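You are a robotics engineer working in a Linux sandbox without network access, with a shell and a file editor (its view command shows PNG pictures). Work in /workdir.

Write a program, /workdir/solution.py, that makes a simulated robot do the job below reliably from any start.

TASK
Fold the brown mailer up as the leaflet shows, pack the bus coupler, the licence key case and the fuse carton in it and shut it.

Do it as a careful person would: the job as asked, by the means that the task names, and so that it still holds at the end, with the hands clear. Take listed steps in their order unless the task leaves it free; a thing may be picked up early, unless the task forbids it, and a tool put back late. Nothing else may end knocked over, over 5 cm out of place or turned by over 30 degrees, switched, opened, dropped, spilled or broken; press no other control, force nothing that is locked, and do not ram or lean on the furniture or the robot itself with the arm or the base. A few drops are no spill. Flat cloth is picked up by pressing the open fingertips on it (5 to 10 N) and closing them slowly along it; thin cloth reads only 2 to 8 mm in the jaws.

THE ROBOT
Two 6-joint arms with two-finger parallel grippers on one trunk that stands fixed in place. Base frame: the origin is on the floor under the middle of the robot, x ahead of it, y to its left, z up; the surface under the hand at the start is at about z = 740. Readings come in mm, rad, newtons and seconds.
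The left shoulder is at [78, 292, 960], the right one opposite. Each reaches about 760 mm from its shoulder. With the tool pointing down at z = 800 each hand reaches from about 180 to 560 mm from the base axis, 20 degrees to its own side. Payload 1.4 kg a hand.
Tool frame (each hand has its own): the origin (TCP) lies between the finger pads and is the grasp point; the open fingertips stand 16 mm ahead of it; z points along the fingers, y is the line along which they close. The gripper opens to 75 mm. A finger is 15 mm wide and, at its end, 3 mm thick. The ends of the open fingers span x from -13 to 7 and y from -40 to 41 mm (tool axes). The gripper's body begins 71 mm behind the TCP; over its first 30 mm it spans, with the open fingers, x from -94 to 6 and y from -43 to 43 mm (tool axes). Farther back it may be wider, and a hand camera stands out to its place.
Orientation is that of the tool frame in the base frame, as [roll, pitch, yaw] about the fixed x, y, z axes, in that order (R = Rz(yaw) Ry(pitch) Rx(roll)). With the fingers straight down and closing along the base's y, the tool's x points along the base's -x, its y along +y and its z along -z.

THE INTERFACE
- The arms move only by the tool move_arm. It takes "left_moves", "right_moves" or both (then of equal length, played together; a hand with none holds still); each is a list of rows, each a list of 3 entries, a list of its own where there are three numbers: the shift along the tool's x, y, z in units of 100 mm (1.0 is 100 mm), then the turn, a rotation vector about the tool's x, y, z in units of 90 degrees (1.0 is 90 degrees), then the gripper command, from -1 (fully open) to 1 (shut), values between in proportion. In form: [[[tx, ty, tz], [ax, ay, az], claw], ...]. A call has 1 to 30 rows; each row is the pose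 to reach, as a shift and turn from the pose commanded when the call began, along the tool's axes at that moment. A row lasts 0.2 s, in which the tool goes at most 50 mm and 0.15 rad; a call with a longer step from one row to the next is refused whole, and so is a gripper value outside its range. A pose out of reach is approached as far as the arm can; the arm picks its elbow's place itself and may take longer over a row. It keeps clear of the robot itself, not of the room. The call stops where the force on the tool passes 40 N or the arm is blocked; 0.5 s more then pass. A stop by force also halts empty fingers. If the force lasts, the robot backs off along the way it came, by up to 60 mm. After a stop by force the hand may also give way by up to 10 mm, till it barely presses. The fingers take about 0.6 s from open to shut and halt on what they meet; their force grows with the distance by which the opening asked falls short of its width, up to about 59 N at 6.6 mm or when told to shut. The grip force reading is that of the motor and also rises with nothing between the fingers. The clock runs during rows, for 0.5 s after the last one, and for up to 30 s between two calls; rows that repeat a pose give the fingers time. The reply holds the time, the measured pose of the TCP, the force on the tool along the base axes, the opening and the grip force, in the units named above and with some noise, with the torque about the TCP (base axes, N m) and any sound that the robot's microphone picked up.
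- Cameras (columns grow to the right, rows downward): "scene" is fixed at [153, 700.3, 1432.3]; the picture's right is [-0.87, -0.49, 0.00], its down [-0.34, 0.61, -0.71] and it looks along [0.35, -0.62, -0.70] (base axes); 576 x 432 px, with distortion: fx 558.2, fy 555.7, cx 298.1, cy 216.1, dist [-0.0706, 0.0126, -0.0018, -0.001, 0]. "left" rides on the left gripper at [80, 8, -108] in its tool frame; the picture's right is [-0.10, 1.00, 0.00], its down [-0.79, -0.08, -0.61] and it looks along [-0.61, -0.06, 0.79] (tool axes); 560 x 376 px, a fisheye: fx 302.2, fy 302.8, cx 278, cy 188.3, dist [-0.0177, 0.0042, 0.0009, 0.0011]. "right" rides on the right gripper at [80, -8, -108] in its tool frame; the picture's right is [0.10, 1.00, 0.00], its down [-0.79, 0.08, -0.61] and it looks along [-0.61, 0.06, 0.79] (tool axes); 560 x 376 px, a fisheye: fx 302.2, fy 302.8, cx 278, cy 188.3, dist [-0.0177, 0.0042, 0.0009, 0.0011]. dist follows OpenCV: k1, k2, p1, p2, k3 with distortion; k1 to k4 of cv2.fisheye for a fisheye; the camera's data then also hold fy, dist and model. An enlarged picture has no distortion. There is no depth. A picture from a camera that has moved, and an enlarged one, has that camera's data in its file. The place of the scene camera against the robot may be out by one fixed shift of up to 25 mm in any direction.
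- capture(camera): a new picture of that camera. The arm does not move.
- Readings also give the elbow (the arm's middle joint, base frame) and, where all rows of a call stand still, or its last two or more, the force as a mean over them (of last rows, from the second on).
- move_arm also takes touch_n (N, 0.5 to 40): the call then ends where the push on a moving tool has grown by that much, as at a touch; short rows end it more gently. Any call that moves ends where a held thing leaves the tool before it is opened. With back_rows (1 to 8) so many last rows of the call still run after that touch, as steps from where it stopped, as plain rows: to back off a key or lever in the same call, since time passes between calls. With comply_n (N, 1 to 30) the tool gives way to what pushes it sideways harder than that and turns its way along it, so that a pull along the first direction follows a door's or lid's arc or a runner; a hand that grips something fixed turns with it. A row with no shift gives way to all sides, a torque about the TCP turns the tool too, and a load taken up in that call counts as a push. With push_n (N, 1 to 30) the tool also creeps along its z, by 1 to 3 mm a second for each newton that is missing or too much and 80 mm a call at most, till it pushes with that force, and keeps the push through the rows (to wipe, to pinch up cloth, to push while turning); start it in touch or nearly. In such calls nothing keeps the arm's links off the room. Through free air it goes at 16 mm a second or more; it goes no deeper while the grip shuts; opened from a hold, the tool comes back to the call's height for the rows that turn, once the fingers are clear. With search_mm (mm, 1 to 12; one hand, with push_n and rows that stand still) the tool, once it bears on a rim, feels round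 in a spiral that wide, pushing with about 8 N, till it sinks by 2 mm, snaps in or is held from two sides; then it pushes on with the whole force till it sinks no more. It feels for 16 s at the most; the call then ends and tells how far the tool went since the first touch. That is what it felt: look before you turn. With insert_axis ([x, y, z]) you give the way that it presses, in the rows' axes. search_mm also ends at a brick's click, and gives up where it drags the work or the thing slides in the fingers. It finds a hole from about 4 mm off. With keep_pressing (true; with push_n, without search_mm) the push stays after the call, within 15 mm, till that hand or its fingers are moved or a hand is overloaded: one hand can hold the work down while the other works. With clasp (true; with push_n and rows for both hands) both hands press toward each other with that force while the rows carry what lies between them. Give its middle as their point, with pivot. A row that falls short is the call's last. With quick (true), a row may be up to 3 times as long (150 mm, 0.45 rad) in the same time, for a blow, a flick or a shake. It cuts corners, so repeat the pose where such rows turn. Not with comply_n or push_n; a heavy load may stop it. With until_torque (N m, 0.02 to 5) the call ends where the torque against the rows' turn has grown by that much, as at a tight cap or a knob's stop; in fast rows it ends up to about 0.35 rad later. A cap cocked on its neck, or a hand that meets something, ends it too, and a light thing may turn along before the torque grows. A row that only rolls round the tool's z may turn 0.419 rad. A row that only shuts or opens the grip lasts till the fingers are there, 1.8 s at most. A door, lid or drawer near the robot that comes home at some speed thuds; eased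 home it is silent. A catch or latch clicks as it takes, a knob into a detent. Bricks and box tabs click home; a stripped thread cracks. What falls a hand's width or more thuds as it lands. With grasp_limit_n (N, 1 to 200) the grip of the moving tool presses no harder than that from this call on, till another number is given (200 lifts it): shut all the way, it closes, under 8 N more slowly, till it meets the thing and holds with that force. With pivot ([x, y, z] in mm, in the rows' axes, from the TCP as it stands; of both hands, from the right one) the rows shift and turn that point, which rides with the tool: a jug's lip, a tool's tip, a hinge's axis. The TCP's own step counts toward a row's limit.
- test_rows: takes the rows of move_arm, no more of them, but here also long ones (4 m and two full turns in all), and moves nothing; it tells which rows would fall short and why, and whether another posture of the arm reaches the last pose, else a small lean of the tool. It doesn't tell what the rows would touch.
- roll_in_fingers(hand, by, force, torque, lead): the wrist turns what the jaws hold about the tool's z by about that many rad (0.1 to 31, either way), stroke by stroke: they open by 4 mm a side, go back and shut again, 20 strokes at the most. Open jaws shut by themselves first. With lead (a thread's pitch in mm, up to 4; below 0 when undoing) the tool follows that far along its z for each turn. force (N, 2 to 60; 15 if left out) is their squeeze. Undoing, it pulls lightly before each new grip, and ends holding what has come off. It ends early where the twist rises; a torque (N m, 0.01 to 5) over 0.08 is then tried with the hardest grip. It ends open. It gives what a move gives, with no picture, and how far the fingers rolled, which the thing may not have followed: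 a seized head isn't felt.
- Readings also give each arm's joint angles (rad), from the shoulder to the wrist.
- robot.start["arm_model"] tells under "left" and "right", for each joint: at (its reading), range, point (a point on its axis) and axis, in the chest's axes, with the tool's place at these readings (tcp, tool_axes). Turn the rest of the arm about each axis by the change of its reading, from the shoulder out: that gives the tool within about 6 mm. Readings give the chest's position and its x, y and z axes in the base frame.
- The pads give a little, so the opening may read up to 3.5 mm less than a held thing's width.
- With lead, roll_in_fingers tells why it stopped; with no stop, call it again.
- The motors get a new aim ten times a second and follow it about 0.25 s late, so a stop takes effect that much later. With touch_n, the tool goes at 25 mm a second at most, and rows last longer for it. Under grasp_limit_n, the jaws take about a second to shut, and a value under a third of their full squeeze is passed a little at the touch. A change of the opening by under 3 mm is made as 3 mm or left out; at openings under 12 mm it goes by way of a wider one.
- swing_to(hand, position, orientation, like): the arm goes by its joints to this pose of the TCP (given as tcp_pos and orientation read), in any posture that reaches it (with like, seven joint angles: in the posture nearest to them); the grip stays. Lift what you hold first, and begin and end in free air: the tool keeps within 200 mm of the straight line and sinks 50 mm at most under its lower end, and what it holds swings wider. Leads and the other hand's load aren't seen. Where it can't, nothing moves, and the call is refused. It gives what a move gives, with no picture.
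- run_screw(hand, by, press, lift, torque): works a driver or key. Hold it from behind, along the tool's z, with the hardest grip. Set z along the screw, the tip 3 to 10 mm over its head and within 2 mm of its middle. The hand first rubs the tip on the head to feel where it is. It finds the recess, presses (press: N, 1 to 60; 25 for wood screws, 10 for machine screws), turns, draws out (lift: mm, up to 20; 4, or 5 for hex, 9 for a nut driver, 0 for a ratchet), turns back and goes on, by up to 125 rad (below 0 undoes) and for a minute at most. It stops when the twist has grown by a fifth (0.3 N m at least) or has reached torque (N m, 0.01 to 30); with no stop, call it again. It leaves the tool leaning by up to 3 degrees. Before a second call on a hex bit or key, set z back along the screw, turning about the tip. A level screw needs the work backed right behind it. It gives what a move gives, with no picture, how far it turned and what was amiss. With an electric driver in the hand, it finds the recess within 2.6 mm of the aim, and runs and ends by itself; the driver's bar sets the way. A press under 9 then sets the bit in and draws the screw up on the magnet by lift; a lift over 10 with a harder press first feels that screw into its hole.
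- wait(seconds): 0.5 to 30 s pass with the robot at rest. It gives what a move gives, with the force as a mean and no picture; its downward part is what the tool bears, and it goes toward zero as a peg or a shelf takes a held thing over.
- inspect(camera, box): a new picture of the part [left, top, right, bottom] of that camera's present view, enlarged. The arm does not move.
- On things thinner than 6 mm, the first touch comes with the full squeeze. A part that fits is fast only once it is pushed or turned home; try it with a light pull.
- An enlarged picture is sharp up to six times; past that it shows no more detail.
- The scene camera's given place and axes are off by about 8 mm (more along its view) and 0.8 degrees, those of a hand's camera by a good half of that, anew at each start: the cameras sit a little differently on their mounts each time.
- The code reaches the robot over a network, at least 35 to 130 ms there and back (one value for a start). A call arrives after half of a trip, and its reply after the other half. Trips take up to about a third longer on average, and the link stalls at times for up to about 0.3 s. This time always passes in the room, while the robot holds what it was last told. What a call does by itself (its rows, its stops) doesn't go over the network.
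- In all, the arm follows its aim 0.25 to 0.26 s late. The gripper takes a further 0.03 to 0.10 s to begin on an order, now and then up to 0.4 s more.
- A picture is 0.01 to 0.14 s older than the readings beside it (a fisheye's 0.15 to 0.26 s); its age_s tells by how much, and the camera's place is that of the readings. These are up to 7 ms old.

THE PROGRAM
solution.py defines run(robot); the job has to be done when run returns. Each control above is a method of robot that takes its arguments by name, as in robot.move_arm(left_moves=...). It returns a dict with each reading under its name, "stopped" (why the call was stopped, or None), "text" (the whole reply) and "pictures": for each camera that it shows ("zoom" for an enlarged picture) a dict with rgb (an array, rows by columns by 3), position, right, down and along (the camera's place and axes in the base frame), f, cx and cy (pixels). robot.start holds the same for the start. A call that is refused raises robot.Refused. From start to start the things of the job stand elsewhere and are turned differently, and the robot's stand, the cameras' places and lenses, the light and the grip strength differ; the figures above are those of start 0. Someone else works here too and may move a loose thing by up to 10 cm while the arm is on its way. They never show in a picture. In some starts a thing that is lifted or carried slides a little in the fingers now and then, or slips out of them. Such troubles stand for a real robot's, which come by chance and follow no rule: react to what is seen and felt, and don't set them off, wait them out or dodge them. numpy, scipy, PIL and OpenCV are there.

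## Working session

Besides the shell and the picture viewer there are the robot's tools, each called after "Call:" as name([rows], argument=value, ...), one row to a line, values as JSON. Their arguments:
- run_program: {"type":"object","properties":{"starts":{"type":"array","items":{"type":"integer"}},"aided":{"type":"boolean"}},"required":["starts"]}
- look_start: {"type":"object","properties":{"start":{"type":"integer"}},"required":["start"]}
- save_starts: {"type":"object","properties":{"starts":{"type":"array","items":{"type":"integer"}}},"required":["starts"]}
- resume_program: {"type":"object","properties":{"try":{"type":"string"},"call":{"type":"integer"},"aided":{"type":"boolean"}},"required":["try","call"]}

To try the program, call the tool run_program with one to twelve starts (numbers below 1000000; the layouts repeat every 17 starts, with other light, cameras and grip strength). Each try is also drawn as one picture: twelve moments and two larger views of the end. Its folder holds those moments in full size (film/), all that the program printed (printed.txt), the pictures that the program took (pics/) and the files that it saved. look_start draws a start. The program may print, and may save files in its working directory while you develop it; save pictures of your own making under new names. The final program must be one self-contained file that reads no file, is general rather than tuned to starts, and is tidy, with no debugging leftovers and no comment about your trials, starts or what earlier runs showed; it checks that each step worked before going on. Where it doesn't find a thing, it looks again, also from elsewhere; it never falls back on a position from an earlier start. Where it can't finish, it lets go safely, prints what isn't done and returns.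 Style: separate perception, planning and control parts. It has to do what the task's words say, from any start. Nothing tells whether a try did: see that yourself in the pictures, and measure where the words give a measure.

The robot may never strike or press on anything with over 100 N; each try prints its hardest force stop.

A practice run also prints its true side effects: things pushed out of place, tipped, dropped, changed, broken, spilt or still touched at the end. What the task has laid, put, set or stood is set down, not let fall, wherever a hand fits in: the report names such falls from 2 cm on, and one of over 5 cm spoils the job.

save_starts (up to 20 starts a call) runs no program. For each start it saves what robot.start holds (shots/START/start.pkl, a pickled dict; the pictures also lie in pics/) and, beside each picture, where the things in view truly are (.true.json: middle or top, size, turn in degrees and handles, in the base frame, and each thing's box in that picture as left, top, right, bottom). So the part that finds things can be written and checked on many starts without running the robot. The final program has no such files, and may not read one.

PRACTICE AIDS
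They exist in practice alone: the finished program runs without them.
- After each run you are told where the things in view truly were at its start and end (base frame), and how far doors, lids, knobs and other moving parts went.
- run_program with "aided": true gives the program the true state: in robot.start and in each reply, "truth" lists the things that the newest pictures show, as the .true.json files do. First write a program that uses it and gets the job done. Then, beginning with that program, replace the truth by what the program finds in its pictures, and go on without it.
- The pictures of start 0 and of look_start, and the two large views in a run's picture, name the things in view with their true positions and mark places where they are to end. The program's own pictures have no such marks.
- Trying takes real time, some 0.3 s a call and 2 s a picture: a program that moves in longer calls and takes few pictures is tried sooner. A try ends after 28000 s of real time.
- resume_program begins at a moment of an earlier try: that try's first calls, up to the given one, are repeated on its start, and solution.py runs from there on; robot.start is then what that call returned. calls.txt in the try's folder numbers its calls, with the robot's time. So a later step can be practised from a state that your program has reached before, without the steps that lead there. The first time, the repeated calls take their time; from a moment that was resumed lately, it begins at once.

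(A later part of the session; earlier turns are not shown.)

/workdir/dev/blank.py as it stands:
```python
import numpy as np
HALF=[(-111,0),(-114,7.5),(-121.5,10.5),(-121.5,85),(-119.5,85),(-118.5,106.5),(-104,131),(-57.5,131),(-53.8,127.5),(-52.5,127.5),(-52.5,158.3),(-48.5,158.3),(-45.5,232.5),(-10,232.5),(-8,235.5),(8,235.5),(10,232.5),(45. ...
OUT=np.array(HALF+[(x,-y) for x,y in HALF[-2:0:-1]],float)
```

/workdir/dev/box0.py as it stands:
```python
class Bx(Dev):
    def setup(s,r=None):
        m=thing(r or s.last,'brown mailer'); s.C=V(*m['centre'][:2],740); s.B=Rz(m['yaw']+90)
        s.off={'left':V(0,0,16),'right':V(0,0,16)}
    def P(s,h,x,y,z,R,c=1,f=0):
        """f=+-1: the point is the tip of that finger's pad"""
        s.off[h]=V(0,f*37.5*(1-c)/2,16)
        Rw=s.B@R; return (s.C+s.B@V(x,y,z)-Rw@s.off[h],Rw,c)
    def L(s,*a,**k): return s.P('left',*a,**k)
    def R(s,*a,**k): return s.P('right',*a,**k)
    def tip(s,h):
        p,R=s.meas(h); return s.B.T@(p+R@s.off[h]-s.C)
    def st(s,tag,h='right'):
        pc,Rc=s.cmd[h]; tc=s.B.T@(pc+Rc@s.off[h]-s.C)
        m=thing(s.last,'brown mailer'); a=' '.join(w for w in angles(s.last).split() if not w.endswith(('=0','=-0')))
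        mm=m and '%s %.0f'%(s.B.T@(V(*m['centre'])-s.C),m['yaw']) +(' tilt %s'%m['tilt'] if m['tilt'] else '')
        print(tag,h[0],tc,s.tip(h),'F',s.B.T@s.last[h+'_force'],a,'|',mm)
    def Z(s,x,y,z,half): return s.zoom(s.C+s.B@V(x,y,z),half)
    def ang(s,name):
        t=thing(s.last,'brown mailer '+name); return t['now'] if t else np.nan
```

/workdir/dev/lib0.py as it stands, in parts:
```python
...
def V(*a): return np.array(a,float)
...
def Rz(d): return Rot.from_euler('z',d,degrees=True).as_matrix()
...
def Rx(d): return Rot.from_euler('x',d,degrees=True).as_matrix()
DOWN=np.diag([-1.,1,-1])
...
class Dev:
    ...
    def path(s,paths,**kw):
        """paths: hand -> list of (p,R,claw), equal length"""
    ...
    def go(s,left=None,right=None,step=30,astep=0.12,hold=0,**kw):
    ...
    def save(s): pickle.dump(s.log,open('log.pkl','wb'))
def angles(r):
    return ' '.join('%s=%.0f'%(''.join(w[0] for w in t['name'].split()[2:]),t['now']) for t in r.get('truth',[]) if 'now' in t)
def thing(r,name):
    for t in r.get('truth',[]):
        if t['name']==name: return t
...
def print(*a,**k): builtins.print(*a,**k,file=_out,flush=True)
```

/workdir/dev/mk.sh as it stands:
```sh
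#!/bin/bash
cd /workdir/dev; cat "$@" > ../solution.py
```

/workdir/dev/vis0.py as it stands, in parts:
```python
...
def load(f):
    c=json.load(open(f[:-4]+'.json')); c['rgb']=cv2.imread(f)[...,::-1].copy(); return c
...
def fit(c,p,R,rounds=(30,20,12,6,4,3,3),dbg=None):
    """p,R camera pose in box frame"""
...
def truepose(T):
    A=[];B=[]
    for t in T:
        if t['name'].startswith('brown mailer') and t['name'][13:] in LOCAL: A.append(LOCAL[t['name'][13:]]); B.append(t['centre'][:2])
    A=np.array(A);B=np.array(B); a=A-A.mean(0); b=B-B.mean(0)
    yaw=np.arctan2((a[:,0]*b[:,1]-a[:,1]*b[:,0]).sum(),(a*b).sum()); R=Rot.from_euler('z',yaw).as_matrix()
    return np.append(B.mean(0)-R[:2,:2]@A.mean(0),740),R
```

```bash
cd /workdir
cd dev; cat > e11.py <<'EOF'
def run(robot):
    d=Bx(robot); d.setup()
    d.go(right=((230,-330,1000),DOWN))
    def st(t):
        m=thing(d.last,'brown mailer'); print(t,m and m['centre'],m and m['yaw'],d.last['left_force'],d.tip('left'),np.round(np.degrees(d.last['left_orientation'][2])))
    d.go(left=d.L(0,0,60,DOWN,-1)); d.go(left=d.L(0,0,4,DOWN,-1),step=10); st('above')
    for z,a in ((-5,30),(-15,0)):
        R0=d.B.T@d.cmd['left'][1]
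        d.go(left=d.L(0,0,z,R0,-1),step=5); st('press')
        d.go(left=d.L(0,0,z,Rz(a)@DOWN,-1),astep=.05); st('turned')
    d.go(left=d.L(-50,0,-15,DOWN,-1),step=8); st('dragged')
    d.go(left=d.L(-50,-30,-5,DOWN,-1),step=8); st('dragged')
    d.go(left=d.L(-50,-30,40,DOWN,-1),step=15); st('up')
    d.go(left=d.L(-50,30,40,DOWN,1),step=15); d.go(left=d.L(-50,30,-8,DOWN,1),step=8); st('one')
    d.go(left=d.L(-10,30,-8,DOWN,1),step=8); st('one dragged')
    d.go(left=d.L(-10,30,40,DOWN,1),step=15); st('up')
    d.save()
EOF
./mk.sh lib0.py kin.py box0.py e11.py
```

```text
(no output)
```

Call:
run_program(starts=[10], aided=true)

```text
start 10: the program ran to its end; ended at 23 s after 14 calls; force stops 0; side effects: none; picture: runs/020_start10/film.png
truly, at the start (base frame, mm): brown mailer middle [407.0, 117.0, 741.0], turned -96.0 degrees; bus coupler middle [555.0, -187.0, 748.0], turned 165.0 degrees; brown mailer inside top [411.0, 117.0, 743.0], turned -96.0 degrees; licence key case middle [351.0, -192.0, 748.0], turned -108.0 degrees; fuse carton middle [566.0, 302.0, 748.0], turned -129.0 degrees; earplugs middle [302.0, -460.0, 762.0], turned -90.0 degrees; brown mailer left front ear middle [333.0, 233.0, 741.0], turned to -0.0 degrees (shut 90.0, open 0.0); brown mailer left outer wall middle [419.0, 240.0, 741.0], turned to -0.0 degrees (shut 90.0, open 0.0); brown mailer front wall middle [321.0, 126.0, 741.0], turned to 0.0 degrees (shut 90.0, open 0.0); brown mailer left wall top middle [423.0, 279.0, 741.0], turned to -0.0 degrees (shut 90.0, open 0.0); brown mailer left inner wall middle [427.0, 317.0, 741.0], turned to -0.0 degrees (shut 90.0, open 0.0); brown mailer left back ear middle [503.0, 216.0, 741.0], turned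 to 0.0 degrees (shut 90.0, open 0.0); folded blue t-shirt middle [495.0, -412.0, 771.0], turned -89.0 degrees; brown mailer back wall middle [494.0, 108.0, 741.0], turned to -0.0 degrees (shut 90.0, open 0.0); brown mailer right front ear middle [312.0, 18.0, 741.0], turned to -0.0 degrees (shut 90.0, open 0.0); folded blue t-shirt middle [498.0, -408.0, 750.0], turned -91.0 degrees
truly, at the end (base frame, mm): brown mailer middle [395.0, 104.0, 741.0], turned -96.0 degrees; bus coupler middle [555.0, -187.0, 748.0], turned 165.0 degrees; brown mailer inside top [399.0, 103.0, 743.0], turned -96.0 degrees; licence key case middle [351.0, -192.0, 748.0], turned -108.0 degrees; fuse carton middle [566.0, 302.0, 748.0], turned -129.0 degrees; brown mailer left outer wall middle [409.0, 227.0, 742.0], turned to 0.0 degrees (shut 90.0, open 0.0); brown mailer front wall middle [309.0, 113.0, 742.0], turned to 0.1 degrees (shut 90.0, open 0.0); brown mailer back wall middle [481.0, 94.0, 742.0], turned to 0.0 degrees (shut 90.0, open 0.0); brown mailer left front ear middle [322.0, 220.0, 742.0], turned to 0.0 degrees (shut 90.0, open 0.0); brown mailer left back ear middle [492.0, 201.0, 742.0], turned to 0.0 degrees (shut 90.0, open 0.0); brown mailer left wall top middle [413.0, 266.0, 742.0], turned to 0.0 degrees (shut 90.0, open 0.0); brown mailer left inner wall middle [417.0, 303.0, 742.0], turned to 0.0 degrees (shut 90.0, open 0.0); brown mailer right outer wall middle [381.0, -20.0, 742.0], turned to 0.0 degrees (shut 90.0, open 0.0); brown mailer right front ear middle [298.0, 6.0, 742.0], turned to 0.0 degrees (shut 90.0, open 0.0); brown mailer right back ear middle [468.0, -13.0, 742.0], turned to 0.1 degrees (shut 90.0, open 0.0); brown mailer lid middle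 [566.0, 84.0, 742.0], turned to -0.0 degrees (shut 90.0, open 0.0)
truly, parts that move: brown mailer left front ear turns from 90 (shut) to 0 (open) degrees: -0 at the start, -0 to -0 on the way, 0 at the end; brown mailer left outer wall turns from 90 (shut) to 0 (open) degrees: -0 at the start, -0 to -0 on the way, 0 at the end; brown mailer front wall turns from 90 (shut) to 0 (open) degrees: 0 at the start, 0 to 0.1 on the way, 0.1 at the end; brown mailer left wall top turns from 90 (shut) to 0 (open) degrees: -0 at the start, -0 to -0 on the way, 0 at the end; brown mailer left inner wall turns from 90 (shut) to 0 (open) degrees: -0 at the start, -0 to -0 on the way, 0 at the end; brown mailer left back ear turns from 90 (shut) to 0 (open) degrees: 0 at the start, 0 to 0 on the way, 0 at the end; brown mailer back wall turns from 90 (shut) to 0 (open) degrees: -0 at the start, -0 to -0 on the way, 0 at the end; brown mailer right front ear turns from 90 (shut) to 0 (open) degrees: -0 at the start, -0 to -0 on the way, 0 at the end
```

```bash
cd /workdir; cat runs/020*/out.txt
```

```text
above [407.0, 117.0, 741.0] -96.0 [0.3, 0.2, 0.9] [ 2.2 -1.3  7.2] 174.0
press [407.0, 117.0, 741.0] -96.0 [-3.2, 1.8, 3.9] [ 2.7 -1.   4.2] 174.0
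turned [408.0, 117.0, 741.0] -96.0 [-0.8, -0.8, 4.0] [-11.9  -6.8   5.1] -157.0
press [408.0, 117.0, 741.0] -96.0 [-2.1, -0.4, 8.3] [-12.   -6.7   3.8] -157.0
turned [408.0, 117.0, 741.0] -96.0 [-1.5, 1.9, 6.5] [ 4.3 -2.4  2.4] 174.0
dragged [397.0, 115.0, 741.0] -96.0 [6.5, 0.2, 7.9] [-11.1  -9.    4.7] 175.0
dragged [382.0, 105.0, 741.0] -95.0 [-1.9, 2.0, 2.3] [-39.1 -30.2   5.4] 174.0
up [381.0, 105.0, 742.0] -95.0 [1.5, 0.2, -0.7] [-49.3 -28.6  39.1] 174.0
one [381.0, 105.0, 741.0] -95.0 [-1.8, 1.1, 5.4] [-47.6  28.6   2.2] 174.0
one dragged [394.0, 104.0, 742.0] -96.0 [-6.0, 1.4, 6.1] [-29.8  30.6   1.6] 174.0
up [395.0, 104.0, 741.0] -96.0 [2.2, -2.0, -0.8] [-12.5  28.8  36.4] 174.0
```

```bash
cd /workdir/dev; cat > e12.py <<'EOF'
def run(robot):
    d=Bx(robot); d.setup()
    RL,RR=Rx(-20)@DOWN,Rx(20)@DOWN
    def st(t):
        m=thing(d.last,'brown mailer'); print(t,m and m['centre'],m and m['yaw'],d.last['left_force'],d.last['right_force'],d.tip('left'),d.tip('right'))
    def at(r,a,z,c=V(0,0,0)):
        v=Rz(a)@V(0,r,0); return dict(left=d.L(*(c+v+V(0,0,z)),RL),right=d.R(*(c-v+V(0,0,z)),RR))
    for r,z,a0,a1 in ((95,-6,0,35),(95,-15,35,0),(130,-6,-10,25),(130,-15,25,-10),(130,-2,-10,25)):
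        d.go(**at(r,a0,40)); d.go(**at(r,a0,z),step=10,hold=1); st('press %d %d'%(r,z))
        P=[at(r,a,z) for a in np.linspace(a0,a1,16)]
        d.path({h:[p[h] for p in P] for h in ('left','right')}); st(' turned')
        d.go(**at(r,a1,40),step=10); st(' up')
    d.save()
EOF
./mk.sh lib0.py kin.py box0.py e12.py
```

```text
(no output)
```

Call:
run_program(starts=[3], aided=true)

```text
start 3: the program ran to its end; ended at 42 s after 20 calls; force stops 0; side effects: none; picture: runs/021_start3/film.png
truly, at the start (base frame, mm): brown mailer middle [353.0, 79.0, 741.0], turned -114.0 degrees; bus coupler middle [523.0, -154.0, 748.0], turned 22.0 degrees; brown mailer inside top [357.0, 78.0, 743.0], turned -114.0 degrees; licence key case middle [311.0, -207.0, 748.0], turned -157.0 degrees; fuse carton middle [613.0, 320.0, 748.0], turned -33.0 degrees; brown mailer right inner wall middle [271.0, -104.0, 741.0], turned to -0.0 degrees (shut 90.0, open 0.0); brown mailer right wall top middle [286.0, -69.0, 741.0], turned to -0.0 degrees (shut 90.0, open 0.0); brown mailer right outer wall middle [302.0, -34.0, 741.0], turned to -0.0 degrees (shut 90.0, open 0.0); brown mailer front wall middle [274.0, 115.0, 741.0], turned to 0.0 degrees (shut 90.0, open 0.0); brown mailer right back ear middle [387.0, -54.0, 741.0], turned to 0.0 degrees (shut 90.0, open 0.0); brown mailer left front ear middle [319.0, 213.0, 741.0], turned to -0.0 degrees (shut 90.0, open 0.0); brown mailer left outer wall middle [404.0, 193.0, 741.0], turned to -0.0 degrees (shut 90.0, open 0.0); brown mailer right front ear middle [231.0, 16.0, 741.0], turned to -0.0 degrees (shut 90.0, open 0.0); brown mailer right lid wing middle [467.0, -85.0, 741.0], turned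 to 0.0 degrees (shut 90.0, open 0.0); brown mailer back wall middle [433.0, 44.0, 741.0], turned to -0.0 degrees (shut 90.0, open 0.0); brown mailer left wall top middle [420.0, 228.0, 741.0], turned to -0.0 degrees (shut 90.0, open 0.0)
truly, at the end (base frame, mm): brown mailer middle [367.0, 90.0, 742.0], turned -84.0 degrees; bus coupler middle [523.0, -154.0, 748.0], turned 22.0 degrees; brown mailer inside top [371.0, 91.0, 743.0], turned -84.0 degrees; licence key case middle [311.0, -207.0, 748.0], turned -157.0 degrees; fuse carton middle [613.0, 320.0, 748.0], turned -33.0 degrees; brown mailer left outer wall middle [354.0, 214.0, 742.0], turned to 0.0 degrees (shut 90.0, open 0.0); brown mailer right wall top middle [383.0, -72.0, 742.0], turned to 0.5 degrees (shut 90.0, open 0.0); brown mailer left wall top middle [351.0, 252.0, 742.0], turned to 0.6 degrees (shut 90.0, open 0.0); brown mailer right outer wall middle [379.0, -33.0, 742.0], turned to -0.0 degrees (shut 90.0, open 0.0); brown mailer right inner wall middle [387.0, -110.0, 742.0], turned to -0.0 degrees (shut 90.0, open 0.0); brown mailer right front ear middle [292.0, -25.0, 742.0], turned to 0.1 degrees (shut 90.0, open 0.0); brown mailer left inner wall middle [347.0, 290.0, 742.0], turned to 0.0 degrees (shut 90.0, open 0.0); brown mailer left front ear middle [271.0, 189.0, 742.0], turned to 0.1 degrees (shut 90.0, open 0.0); brown mailer left back ear middle [441.0, 206.0, 742.0], turned to 0.1 degrees (shut 90.0, open 0.0); brown mailer right back ear middle [463.0, -9.0, 742.0], turned to 0.1 degrees (shut 90.0, open 0.0); brown mailer front wall middle [281.0, 82.0, 742.0], turned to 0.1 degrees (shut 90.0, open 0.0)
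truly, parts that move: brown mailer right inner wall turns from 90 (shut) to 0 (open) degrees: -0 at the start, -0 to -0 on the way, -0 at the end; brown mailer right wall top turns from 90 (shut) to 0 (open) degrees: -0 at the start, -0 to 0.5 on the way, 0.5 at the end; brown mailer right outer wall turns from 90 (shut) to 0 (open) degrees: -0 at the start, -0 to -0 on the way, -0 at the end; brown mailer front wall turns from 90 (shut) to 0 (open) degrees: 0 at the start, 0 to 0.1 on the way, 0.1 at the end; brown mailer right back ear turns from 90 (shut) to 0 (open) degrees: 0 at the start, 0 to 0.1 on the way, 0.1 at the end; brown mailer left front ear turns from 90 (shut) to 0 (open) degrees: -0 at the start, -0 to 0.1 on the way, 0.1 at the end; brown mailer left outer wall turns from 90 (shut) to 0 (open) degrees: -0 at the start, -0 to -0 on the way, 0 at the end; brown mailer right front ear turns from 90 (shut) to 0 (open) degrees: -0 at the start, -0 to 0.1 on the way, 0.1 at the end
```

```bash
cd /workdir; cat runs/021*/out.txt
```

```text
press 95 -6 [353.0, 79.0, 741.0] -114.0 [0.1, 0.9, 5.7] [-0.7, -2.2, 7.2] [ 1.2 94.9  5.6] [  0.2 -93.7   4.4]
 turned [358.0, 80.0, 741.0] -102.0 [3.0, 1.1, 5.1] [-4.1, -1.8, 7.4] [-22.1  88.4   5. ] [ 36.1 -83.    3.5]
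 up [360.0, 80.0, 742.0] -100.0 [0.2, 0.2, -1.4] [1.6, 1.2, -1.8] [-56.   78.1  37.7] [ 51.7 -79.   36.6]
press 95 -15 [360.0, 80.0, 741.0] -100.0 [-2.3, 2.3, 12.7] [-3.1, -3.8, 10.3] [-52.7  78.5   4.9] [ 52.8 -75.3   3.3]
 turned [361.0, 81.0, 741.0] -103.0 [-5.8, 2.0, 9.9] [4.0, -3.9, 5.7] [-44.1  83.1   7.7] [ 35.7 -71.2   5.6]
 up [362.0, 78.0, 742.0] -110.0 [-3.2, 0.8, 0.9] [-0.7, -0.5, -0.9] [-0.8 92.1 38.3] [  0.8 -97.1  36.9]
press 130 -6 [362.0, 78.0, 741.0] -110.0 [-5.2, 1.4, 5.3] [-2.0, -3.2, 9.4] [ 24.3 127.5   5.3] [ -22.4 -126.7    4.5]
 turned [366.0, 83.0, 741.0] -90.0 [2.6, -0.1, 5.2] [-3.2, -1.1, 4.7] [-23.8 124.3   5.2] [  38.6 -117.7    3. ]
 up [365.0, 83.0, 742.0] -88.0 [3.1, -0.9, -2.1] [-0.1, -0.6, -0.8] [-56.1 117.4  38.6] [  52.  -118.2   39.1]
press 130 -15 [365.0, 83.0, 741.0] -88.0 [-2.4, 1.3, 11.2] [-5.1, -4.4, 11.4] [-53.2 117.2   4.6] [  52.7 -115.     2.3]
 turned [371.0, 89.0, 742.0] -102.0 [-4.5, 3.8, 9.5] [2.2, -3.2, 8.0] [-12.6 128.5   6.8] [  10.4 -103.3    5.2]
 up [371.0, 85.0, 742.0] -107.0 [-0.3, 0.5, -1.8] [-0.3, -0.2, -0.4] [ 20.5 130.3  36.1] [ -21.1 -131.3   37.2]
press 130 -2 [371.0, 85.0, 741.0] -107.0 [-1.4, 0.9, 2.9] [-1.4, -2.2, 6.1] [ 23.  130.2   5.7] [ -20.2 -127.1    4.4]
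 turned [368.0, 90.0, 741.0] -85.0 [3.7, -0.6, 3.4] [-2.6, -0.3, 2.3] [-32.8 122.7   5.5] [  49.5 -116.9    3.6]
 up [367.0, 90.0, 742.0] -84.0 [-0.7, -0.2, -0.7] [-0.3, 0.4, -1.6] [-56.3 116.9  38.4] [  54.7 -118.8   38. ]
```

```bash
mkdir -p /workdir/src; cd /workdir
cd src; cat > a_base.py <<'EOF'
"""Folds a roll-end mailer from its flat blank, packs three things in it and shuts it.

Parts: geometry, models of arm and mailer, perception, planning, control, and the job.
Lengths are in mm and angles in degrees, except for joint angles.
"""
from collections import namedtuple

import cv2
import numpy as np
from scipy.ndimage import gaussian_filter, map_coordinates
from scipy.spatial.transform import Rotation

HANDS = ("left", "right")
SIDE = {"left": 1, "right": -1}
OTHER = {"left": "right", "right": "left"}
TABLE_Z = 740.0


class Failure(Exception):
    """A step of the job could not be done."""


# ======================================================================================
# Geometry
# ======================================================================================

def vec(*values):
    return np.array(values, float)


def sind(angle):
    return np.sin(np.radians(angle))


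def cosd(angle):
    return np.cos(np.radians(angle))


def rot_x(angle):
    c, s = cosd(angle), sind(angle)
    return np.array([[1, 0, 0], [0, c, -s], [0, s, c]])


def rot_y(angle):
    c, s = cosd(angle), sind(angle)
    return np.array([[c, 0, s], [0, 1, 0], [-s, 0, c]])


def rot_z(angle):
    c, s = cosd(angle), sind(angle)
    return np.array([[c, -s, 0], [s, c, 0], [0, 0, 1]])


def from_rotvec(w):
    return cv2.Rodrigues(np.asarray(w, float))[0]


def to_rotvec(R):
    return Rotation.from_matrix(R).as_rotvec()


def wrap(angle, period=360.0):
    return (angle + period / 2) % period - period / 2


DOWN = np.diag([-1.0, 1.0, -1.0])

# The point between the fingertips, the tool's axes and the opening of the fingers.
Pose = namedtuple("Pose", "p R gap")


def tool_axes(lean_x=0.0, lean_y=0.0, spin=0.0):
    """Fingers down, turned by spin about the vertical, the hand leaning toward +x and +y."""
    return rot_x(-lean_y) @ rot_y(lean_x) @ rot_z(spin) @ DOWN


class Frame:
    """A place and a heading on the table."""

    def __init__(self, x, y, yaw):
        self.x, self.y, self.yaw = float(x), float(y), float(wrap(yaw))
        self.origin = vec(x, y, TABLE_Z)
        self.R = rot_z(yaw)

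    def __repr__(self):
        return f"({self.x:.1f}, {self.y:.1f}, {self.yaw:.1f} deg)"

    def turned(self, angle):
        return Frame(self.x, self.y, self.yaw + angle)

    def to_world(self, points):
        return self.origin + np.asarray(points, float) @ self.R.T

    def to_local(self, points):
        return (np.asarray(points, float) - self.origin) @ self.R

    def pose(self, x, y, z, axes, gap=0.0):
        return Pose(self.to_world((x, y, z)), self.R @ axes, gap)


WORLD = Frame(0, 0, 0)

EOF
cat > b_arm.py <<'EOF'

# ======================================================================================
# Model of an arm
# ======================================================================================

JOINT_MIN = vec(-2.583, -1.536, 0.035, -1.536, 0.035, -2.059)
JOINT_MAX = vec(3.019, 2.059, 3.054, 1.536, 3.107, 2.059)
UPPER_ARM = 264.0
FOREARM = vec(245, 0, 60)
WRIST_LINK = 74.0
TCP_TO_TIP = 16.0
WRIST_TO_TIP = vec(44, 0, 166.3 + TCP_TO_TIP)
MAX_GAP = 75.0


def shoulder(hand):
    return vec(60, 300 * SIDE[hand], 960)


def forward(hand, q):
    """Fingertip point and tool axes at the joint angles q."""
    s, a = SIDE[hand], np.degrees(q)
    R = rot_z(-s * a[0])
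    p = shoulder(hand) + R @ vec(20, 0, 0)
    R = R @ rot_y(a[1])
    p = p + R @ vec(0, 0, UPPER_ARM)
    R = R @ rot_y(a[2] - 90)
    p = p + R @ FOREARM
    R = R @ rot_y(a[3] - 90)
    p = p - R[:, 2] * WRIST_LINK
    R = R @ rot_x(s * (a[4] - 90)) @ rot_z(s * a[5]) @ DOWN
    return p + R @ WRIST_TO_TIP, R


def inverse(hand, p, R):
    """Joint angles for a fingertip pose, and the margin to the limits (negative: out of reach)."""
    s = SIDE[hand]
    wrist = p - R @ WRIST_TO_TIP - shoulder(hand)
    yaw = np.arctan2(wrist[1], wrist[0])
    M = rot_z(-np.degrees(yaw)) @ R @ DOWN
    pitch = np.arctan2(M[0, 2], M[2, 2])
    roll = -np.arcsin(np.clip(M[1, 2], -1, 1))
    spin = np.arctan2(M[1, 0], M[1, 1])
    out = np.hypot(wrist[0], wrist[1]) - 20 + WRIST_LINK * np.sin(pitch)
    up = wrist[2] + WRIST_LINK * np.cos(pitch)
    reach, lower = np.hypot(out, up), np.linalg.norm(FOREARM)
    bend = np.arccos(np.clip((reach**2 - UPPER_ARM**2 - lower**2) / (2 * UPPER_ARM * lower), -1, 1))
    q2 = np.arctan2(out, up) - np.arctan2(lower * np.sin(bend), UPPER_ARM + lower * np.cos(bend))
    q3 = bend + np.arctan2(FOREARM[2], FOREARM[0])
    q = vec(-s * yaw, q2, q3, pitch - q2 - q3 + np.pi, np.pi / 2 + s * roll, s * spin)
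    return q, min(np.min(q - JOINT_MIN), np.min(JOINT_MAX - q), (UPPER_ARM + lower - reach) / 100)


class ArmModel:
    """How an arm and its camera truly lie against their readings.

    The errors are six joint offsets, a shift of the shoulder, and a shift and a turn of the camera.
    """
    SPREAD = vec(0.5, 0.3, 0.6, 2.5, 2.5, 3.0, 7, 3, 2, 4, 4, 5, 0.35, 0.35, 0.35)
    USUAL = vec(0, 0, 0.5, 0, 0, 0, 0, 0, 0, 0, 0, 0, 0, 0, 0)

    def __init__(self, hand, errors=None):
        self.hand = hand
        self.errors = self.USUAL.copy() if errors is None else errors

    def true_tip(self, p, R):
        q, _ = inverse(self.hand, p, R)
        p, R = forward(self.hand, q + np.radians(self.errors[:6]))
        return p + self.errors[6:9], R

    def joints_for(self, p, R):
        """The joint readings at which the fingertips truly are at p, R, and their margin."""
        q, margin = inverse(self.hand, p - self.errors[6:9], R)
        q = q - np.radians(self.errors[:6])
        return q, min(margin, np.min(q - JOINT_MIN), np.min(JOINT_MAX - q))

    def reaches(self, pose, margin=0.06):
        return self.joints_for(pose.p, pose.R)[1] > margin

    def true_camera(self, tip, camera):
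        """True place and axes of the camera, from those read and the fingertip pose read."""
        p, R = self.true_tip(*tip)
        place = tip[1].T @ (camera[0] - tip[0]) + self.errors[9:12]
        return p + R @ place, R @ from_rotvec(np.radians(self.errors[12:])) @ tip[1].T @ camera[1]

EOF
cat > f_control.py <<'EOF'

# ======================================================================================
# Control
# ======================================================================================

class Stopped(Failure):
    """The robot ended a move by itself."""


class Arms:
    """Moves the fingertips along paths that are given in true coordinates."""
    ROWS_PER_CALL = 30

    def __init__(self, robot):
        self.robot = robot
        self.reply = robot.start
        self.models = {hand: ArmModel(hand) for hand in HANDS}
        self.sent = {hand: self.read_tip(hand) for hand in HANDS}
        self.gap = {hand: self.opening(hand) for hand in HANDS}
        self.heard = ""

    def read_tip(self, hand):
        R = Rotation.from_euler("xyz", self.reply[hand + "_orientation"]).as_matrix()
        return vec(*self.reply[hand + "_tcp_pos"]) + TCP_TO_TIP * R[:, 2], R

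    def opening(self, hand):
        return float(np.clip(self.reply[hand + "_gripper_width"], 0, MAX_GAP))

    def tip(self, hand):
        """Where the fingertips are."""
        return Pose(*self.models[hand].true_tip(*self.read_tip(hand)), self.opening(hand))

    def aim(self, hand):
        """Where the fingertips were told to be."""
        return Pose(*self.models[hand].true_tip(*self.sent[hand]), self.gap[hand])

    def look(self, hand):
        picture = self.robot.capture(camera=hand)["pictures"][hand]
        return View(picture, self.models[hand], self.read_tip(hand))

    def move(self, step=30.0, turn=7.0, rest=0, **paths):
        """Straight through the poses given for each hand, by step mm and turn degrees a row."""
        rows = {hand: self._subdivide(hand, path, step, turn) for hand, path in paths.items()}
        self._play(rows, rest)

    def swing(self, rest=0, **goals):
        """To a pose by the joints: for long ways through free air."""
        rows = {}
        for hand, goal in goals.items():
            start, end = inverse(hand, *self.sent[hand])[0], self._joints(hand, goal)
            fine = [forward(hand, q) for q in np.linspace(start, end, 21)]
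            longest = max(max(np.linalg.norm(a[0] - b[0]) / 38, np.linalg.norm(to_rotvec(a[1].T @ b[1])) / 0.135)
                          for a, b in zip(fine, fine[1:]))
            count = max(1, int(np.ceil(20 * longest)))
            rows[hand] = [Pose(*forward(hand, q), goal.gap) for q in np.linspace(start, end, count + 1)[1:]]
        self._play(rows, rest)

    def settle(self, hand, pose, tolerance=1.5):
        """Takes out what the soft joints leave between a pose in free air and the fingertips."""
        for _ in range(2):
            miss = pose.p - self.tip(hand).p
            if np.linalg.norm(miss) < tolerance or np.linalg.norm(miss) > 12:
                return
            self.move(**{hand: pose._replace(p=self.aim(hand).p + miss)})

    def _joints(self, hand, pose):
        q, margin = self.models[hand].joints_for(pose.p, pose.R)
        if margin < 0.015:
            raise Failure(f"the {hand} hand does not reach {np.round(pose.p)}")
        return q

    def _subdivide(self, hand, path, step, turn):
        rows, start = [], self.aim(hand)
        for end in [path] if isinstance(path, Pose) else path:
            w = to_rotvec(start.R.T @ end.R)
            count = int(np.ceil(max(np.linalg.norm(end.p - start.p) / step, np.degrees(np.linalg.norm(w)) / turn, 1)))
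            for t in np.arange(1, count + 1) / count:
                pose = Pose(start.p + t * (end.p - start.p), start.R @ from_rotvec(t * w),
                            start.gap + t * (end.gap - start.gap))
                rows.append(Pose(*forward(hand, self._joints(hand, pose)), pose.gap))
            start = end
        return rows

    def _play(self, rows, rest, **options):
        count = max(len(path) for path in rows.values()) + rest
        rows = {hand: path + path[-1:] * (count - len(path)) for hand, path in rows.items()}
        for first in range(0, count, self.ROWS_PER_CALL):
            part = {hand: path[first:first + self.ROWS_PER_CALL] for hand, path in rows.items()}
            moves = {hand + "_moves": [self._row(hand, pose) for pose in path] for hand, path in part.items()}
            self.reply = self.robot.move_arm(**moves, **options)
            self.heard += self.reply["text"]
            for hand, path in part.items():
                self.sent[hand], self.gap[hand] = path[-1][:2], path[-1].gap
            if self.reply["stopped"] or "out of reach" in self.reply["text"]:
                self.sent = {hand: self.read_tip(hand) for hand in HANDS}
                raise Stopped(self.reply["stopped"] or "a pose was out of reach")

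    def _row(self, hand, pose):
        p, R = self.sent[hand]
        shift = R.T @ (pose.p - TCP_TO_TIP * pose.R[:, 2] - p + TCP_TO_TIP * R[:, 2])
        claw = float(np.clip(1 - 2 * pose.gap / MAX_GAP, -1, 1))
        return [(shift / 100).tolist(), (to_rotvec(R.T @ pose.R) / (np.pi / 2)).tolist(), claw]

EOF
grep -h "out of reach" -r ../runs/*/calls.txt | head -3; python3 - <<'EOF'
import pickle,glob
seen=set()
for f in glob.glob('/workdir/runs/*/log.pkl'):
    for l in pickle.load(open(f,'rb')):
        for k in l[1]:
            if k not in seen: seen.add(k); print(repr(k),str(l[1][k])[:150].replace('\n','|') if not k.startswith(('left_','right_')) else '')
EOF
head -5 ../runs/021*/calls.txt; head -3 ../runs/017*/calls.txt;  tail -2 ../runs/017*/calls.txt
```

```text
'stopped' None
'text' time: 3.8|left_tcp_pos: [411.4, 164.1, 784.7]|left_orientation: [-2.621, 0.003, 3.04]|left_force: [-0.2, -0.8, -1.3]|left_mean force: [-0.94, -0.3, -0
'time' 3.8
'left_tcp_pos' 
'left_orientation' 
'left_force' 
'left_mean force' 
'left_moment' 
'left_gripper_width' 
'left_grip_force' 
'left_joint angles' 
'left_elbow' 
'right_tcp_pos' 
'right_orientation' 
'right_force' 
'right_mean force' 
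'right_moment' 
'right_gripper_width' 
'right_grip_force' 
'right_joint angles' 
'right_elbow' 
"left joints allow a turn about the tool's z of" [2.094, -2.094]
"right joints allow a turn about the tool's z of" [1.396, -2.793]
'chest position' [-0.0, 0.1, 960.1]
'chest axes' [[1.0, 0.0, 0.0], [0.0, 1.0, 0.0], [0.0, 0.0, 1.0]]
'truth' [{'name': 'brown mailer', 'centre': [407.0, 117.0, 741.0], 'size': [176.0, 103.0, 3.0], 'yaw': -96.0, 'tilt': 0, 'foot_top_z': [740.0, 743.0]}, {'name
'stops so far' 1, the hardest at 40 N
'stopped in row 6 (right hand)' the force on the tool passed its limit at 40 N (the readings are from after the stop); the commanded pose is now the measured one
'5.23 times; it has an f, cx and cy of its own' 
'taken' 
'2.60 times; it has an f, cx and cy of its own' 
'2.61 times; it has an f, cx and cy of its own' 
'4.96 times; it has an f, cx and cy of its own' 
'4.76 times; it has an f, cx and cy of its own' 
'4.49 times; it has an f, cx and cy of its own' 
'5.34 times; it has an f, cx and cy of its own' 
'5.07 times; it has an f, cx and cy of its own' 
'4.83 times; it has an f, cx and cy of its own' 
'4.53 times; it has an f, cx and cy of its own' 
'5.42 times; it has an f, cx and cy of its own' 
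'5.03 times; it has an f, cx and cy of its own' 
'5.69 times; it has an f, cx and cy of its own' 
'5.35 times; it has an f, cx and cy of its own' 
'right hand out of reach, approached as far as the arm can' row 15 (row 15: joint 4 at its end (1 is at the shoulder); short by 11.0 mm and 0.017 rad)
'1.67 times; it has an f, cx and cy of its own' 
'7.32 times; it has an f, cx and cy of its own' 
'left hand out of reach, approached as far as the arm can' row 8 (row 8: joint 4 at its end (1 is at the shoulder); short by 9.0 mm and 0.0 rad)
'2.64 times; it has an f, cx and cy of its own' 
'5.70 times; it has an f, cx and cy of its own' 
'2.74 times; it has an f, cx and cy of its own' 
'5.64 times; it has an f, cx and cy of its own' 
'1.50 times; it has an f, cx and cy of its own' 
'4.50 times; it has an f, cx and cy of its own' 
'stopped in row 15 (left hand)' the force on the tool changed by as much as was asked; the commanded pose now lies on the row's line, as far along as the tool got
'stopped in row 10 (right hand)' the force on the tool changed by as much as was asked; the commanded pose now lies on the row's line, as far along as the tool got
1 2.0 s move_arm
2 3.8 s move_arm
3 7.5 s move_arm
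4 9.1 s move_arm
5 9.9 s move_arm
1 3.6 s move_arm
2 5.9 s move_arm
3 6.9 s move_arm
122 440.8 s wait
123 471.3 s wait
```

```bash
cd /workdir/dev; cat > col1.py <<'EOF'
from vis0 import *
np.set_printoptions(precision=2)
for n in range(17):
    T={t['name']:t for g in glob.glob('/workdir/shots/%d/pics/*.true.json'%n) for t in json.load(open(g))['things']}
    C,B=truepose(T.values()); s='%2d'%n
    for h in ('left','right'):
        c=load('/workdir/shots/%d/pics/000_%s.png'%(n,h)); p,R=pose(c); im=gaussian_filter(c['rgb'].astype('f'),(1,1,0)); l=np.log(im+4)
        a=l[...,0]-l[...,1]; b=l[...,1]-l[...,2]; L=im.mean(2)
        card=(a>.06)&(b>.15)&(b<.7)&(L>60); tab=(a<-.08)&(b>.05)&(L>50); fin=np.zeros_like(card); fin[345:370,230:330]=1
        f=lambda m:'%5.2f %5.2f %3d'%(np.median(a[m]),np.median(b[m]),np.median(L[m])) if m.sum()>300 else ' '*15
        s+=' || c '+f(card)+' t '+f(tab)+' g '+f(fin)
    print(s)
EOF
python3 col1.py
```

```text
 0 || c  0.18  0.29 130 t -0.11  0.22 111 g  0.05  0.04  47 || c  0.15  0.30 122 t -0.15  0.22  97 g -0.00  0.02  45
 1 || c  0.19  0.31 136 t -0.11  0.24 113 g  0.06  0.06  60 || c  0.20  0.29 143 t -0.10  0.23 118 g  0.05  0.04  59
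 2 || c  0.16  0.31 132 t -0.14  0.23 111 g  0.01  0.04  33 || c  0.15  0.30 109 t -0.16  0.23  87 g -0.00  0.04  36
 3 || c  0.14  0.27 114 t -0.17  0.20  99 g -0.01  0.01  41 || c  0.11  0.24 129 t -0.20  0.17 110 g -0.04 -0.00  54
 4 || c  0.14  0.28 138 t -0.16  0.21 115 g  0.00  0.04  47 || c  0.16  0.28 127 t -0.14  0.21 106 g  0.01  0.02  45
 5 || c  0.15  0.27 126 t -0.16  0.20 107 g -0.00  0.01  52 || c  0.12  0.25 128 t -0.18  0.19 106 g -0.02  0.01  48
 6 || c  0.13  0.30 115 t -0.17  0.22  92 g -0.03  0.02  37 || c  0.15  0.29 121 t -0.16  0.21  89 g -0.01  0.02  44
 7 || c  0.14  0.22 143 t -0.15  0.15 121 g -0.01 -0.04  34 || c  0.10  0.22 145 t -0.20  0.15 120 g -0.05 -0.03  68
 8 || c  0.08  0.21 142 t -0.23  0.13 118 g -0.09 -0.07  52 || c  0.17  0.25 127 t -0.14  0.17 102 g -0.00 -0.04  46
 9 || c  0.16  0.23 133 t -0.14  0.17 110 g  0.01 -0.03  42 || c  0.18  0.23 153 t -0.12  0.17 131 g  0.03 -0.02  66
10 || c  0.17  0.32 126 t -0.13  0.25 110 g  0.01  0.06  57 || c  0.18  0.33 111 t -0.13  0.26  97 g  0.02  0.06  58
11 || c  0.15  0.23 139 t -0.15  0.16 116 g  0.01 -0.02  47 || c  0.15  0.27 139 t -0.15  0.20 113 g  0.01  0.03  55
12 || c  0.15  0.22 115 t -0.16  0.14 102 g -0.01 -0.05  40 || c  0.18  0.21 136 t -0.13  0.14 118 g  0.02 -0.05  64
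13 || c  0.14  0.26 144 t -0.15  0.19 120 g -0.02 -0.00  51 || c  0.16  0.26 137 t -0.14  0.19 111 g  0.00 -0.00  63
14 || c  0.16  0.29 155 t -0.13  0.22 129 g  0.01  0.02  48 || c  0.15  0.26 142 t -0.14  0.18 113 g -0.00 -0.01  45
15 || c  0.19  0.28 150 t -0.11  0.22 125 g  0.04  0.02  59 || c  0.15  0.29 132 t -0.14  0.21 105 g -0.00  0.02  51
16 || c  0.19  0.35 127 t -0.11  0.28 108 g  0.04  0.09  40 || c  0.21  0.38 140 t -0.09  0.30 106 g  0.06  0.11  44
```

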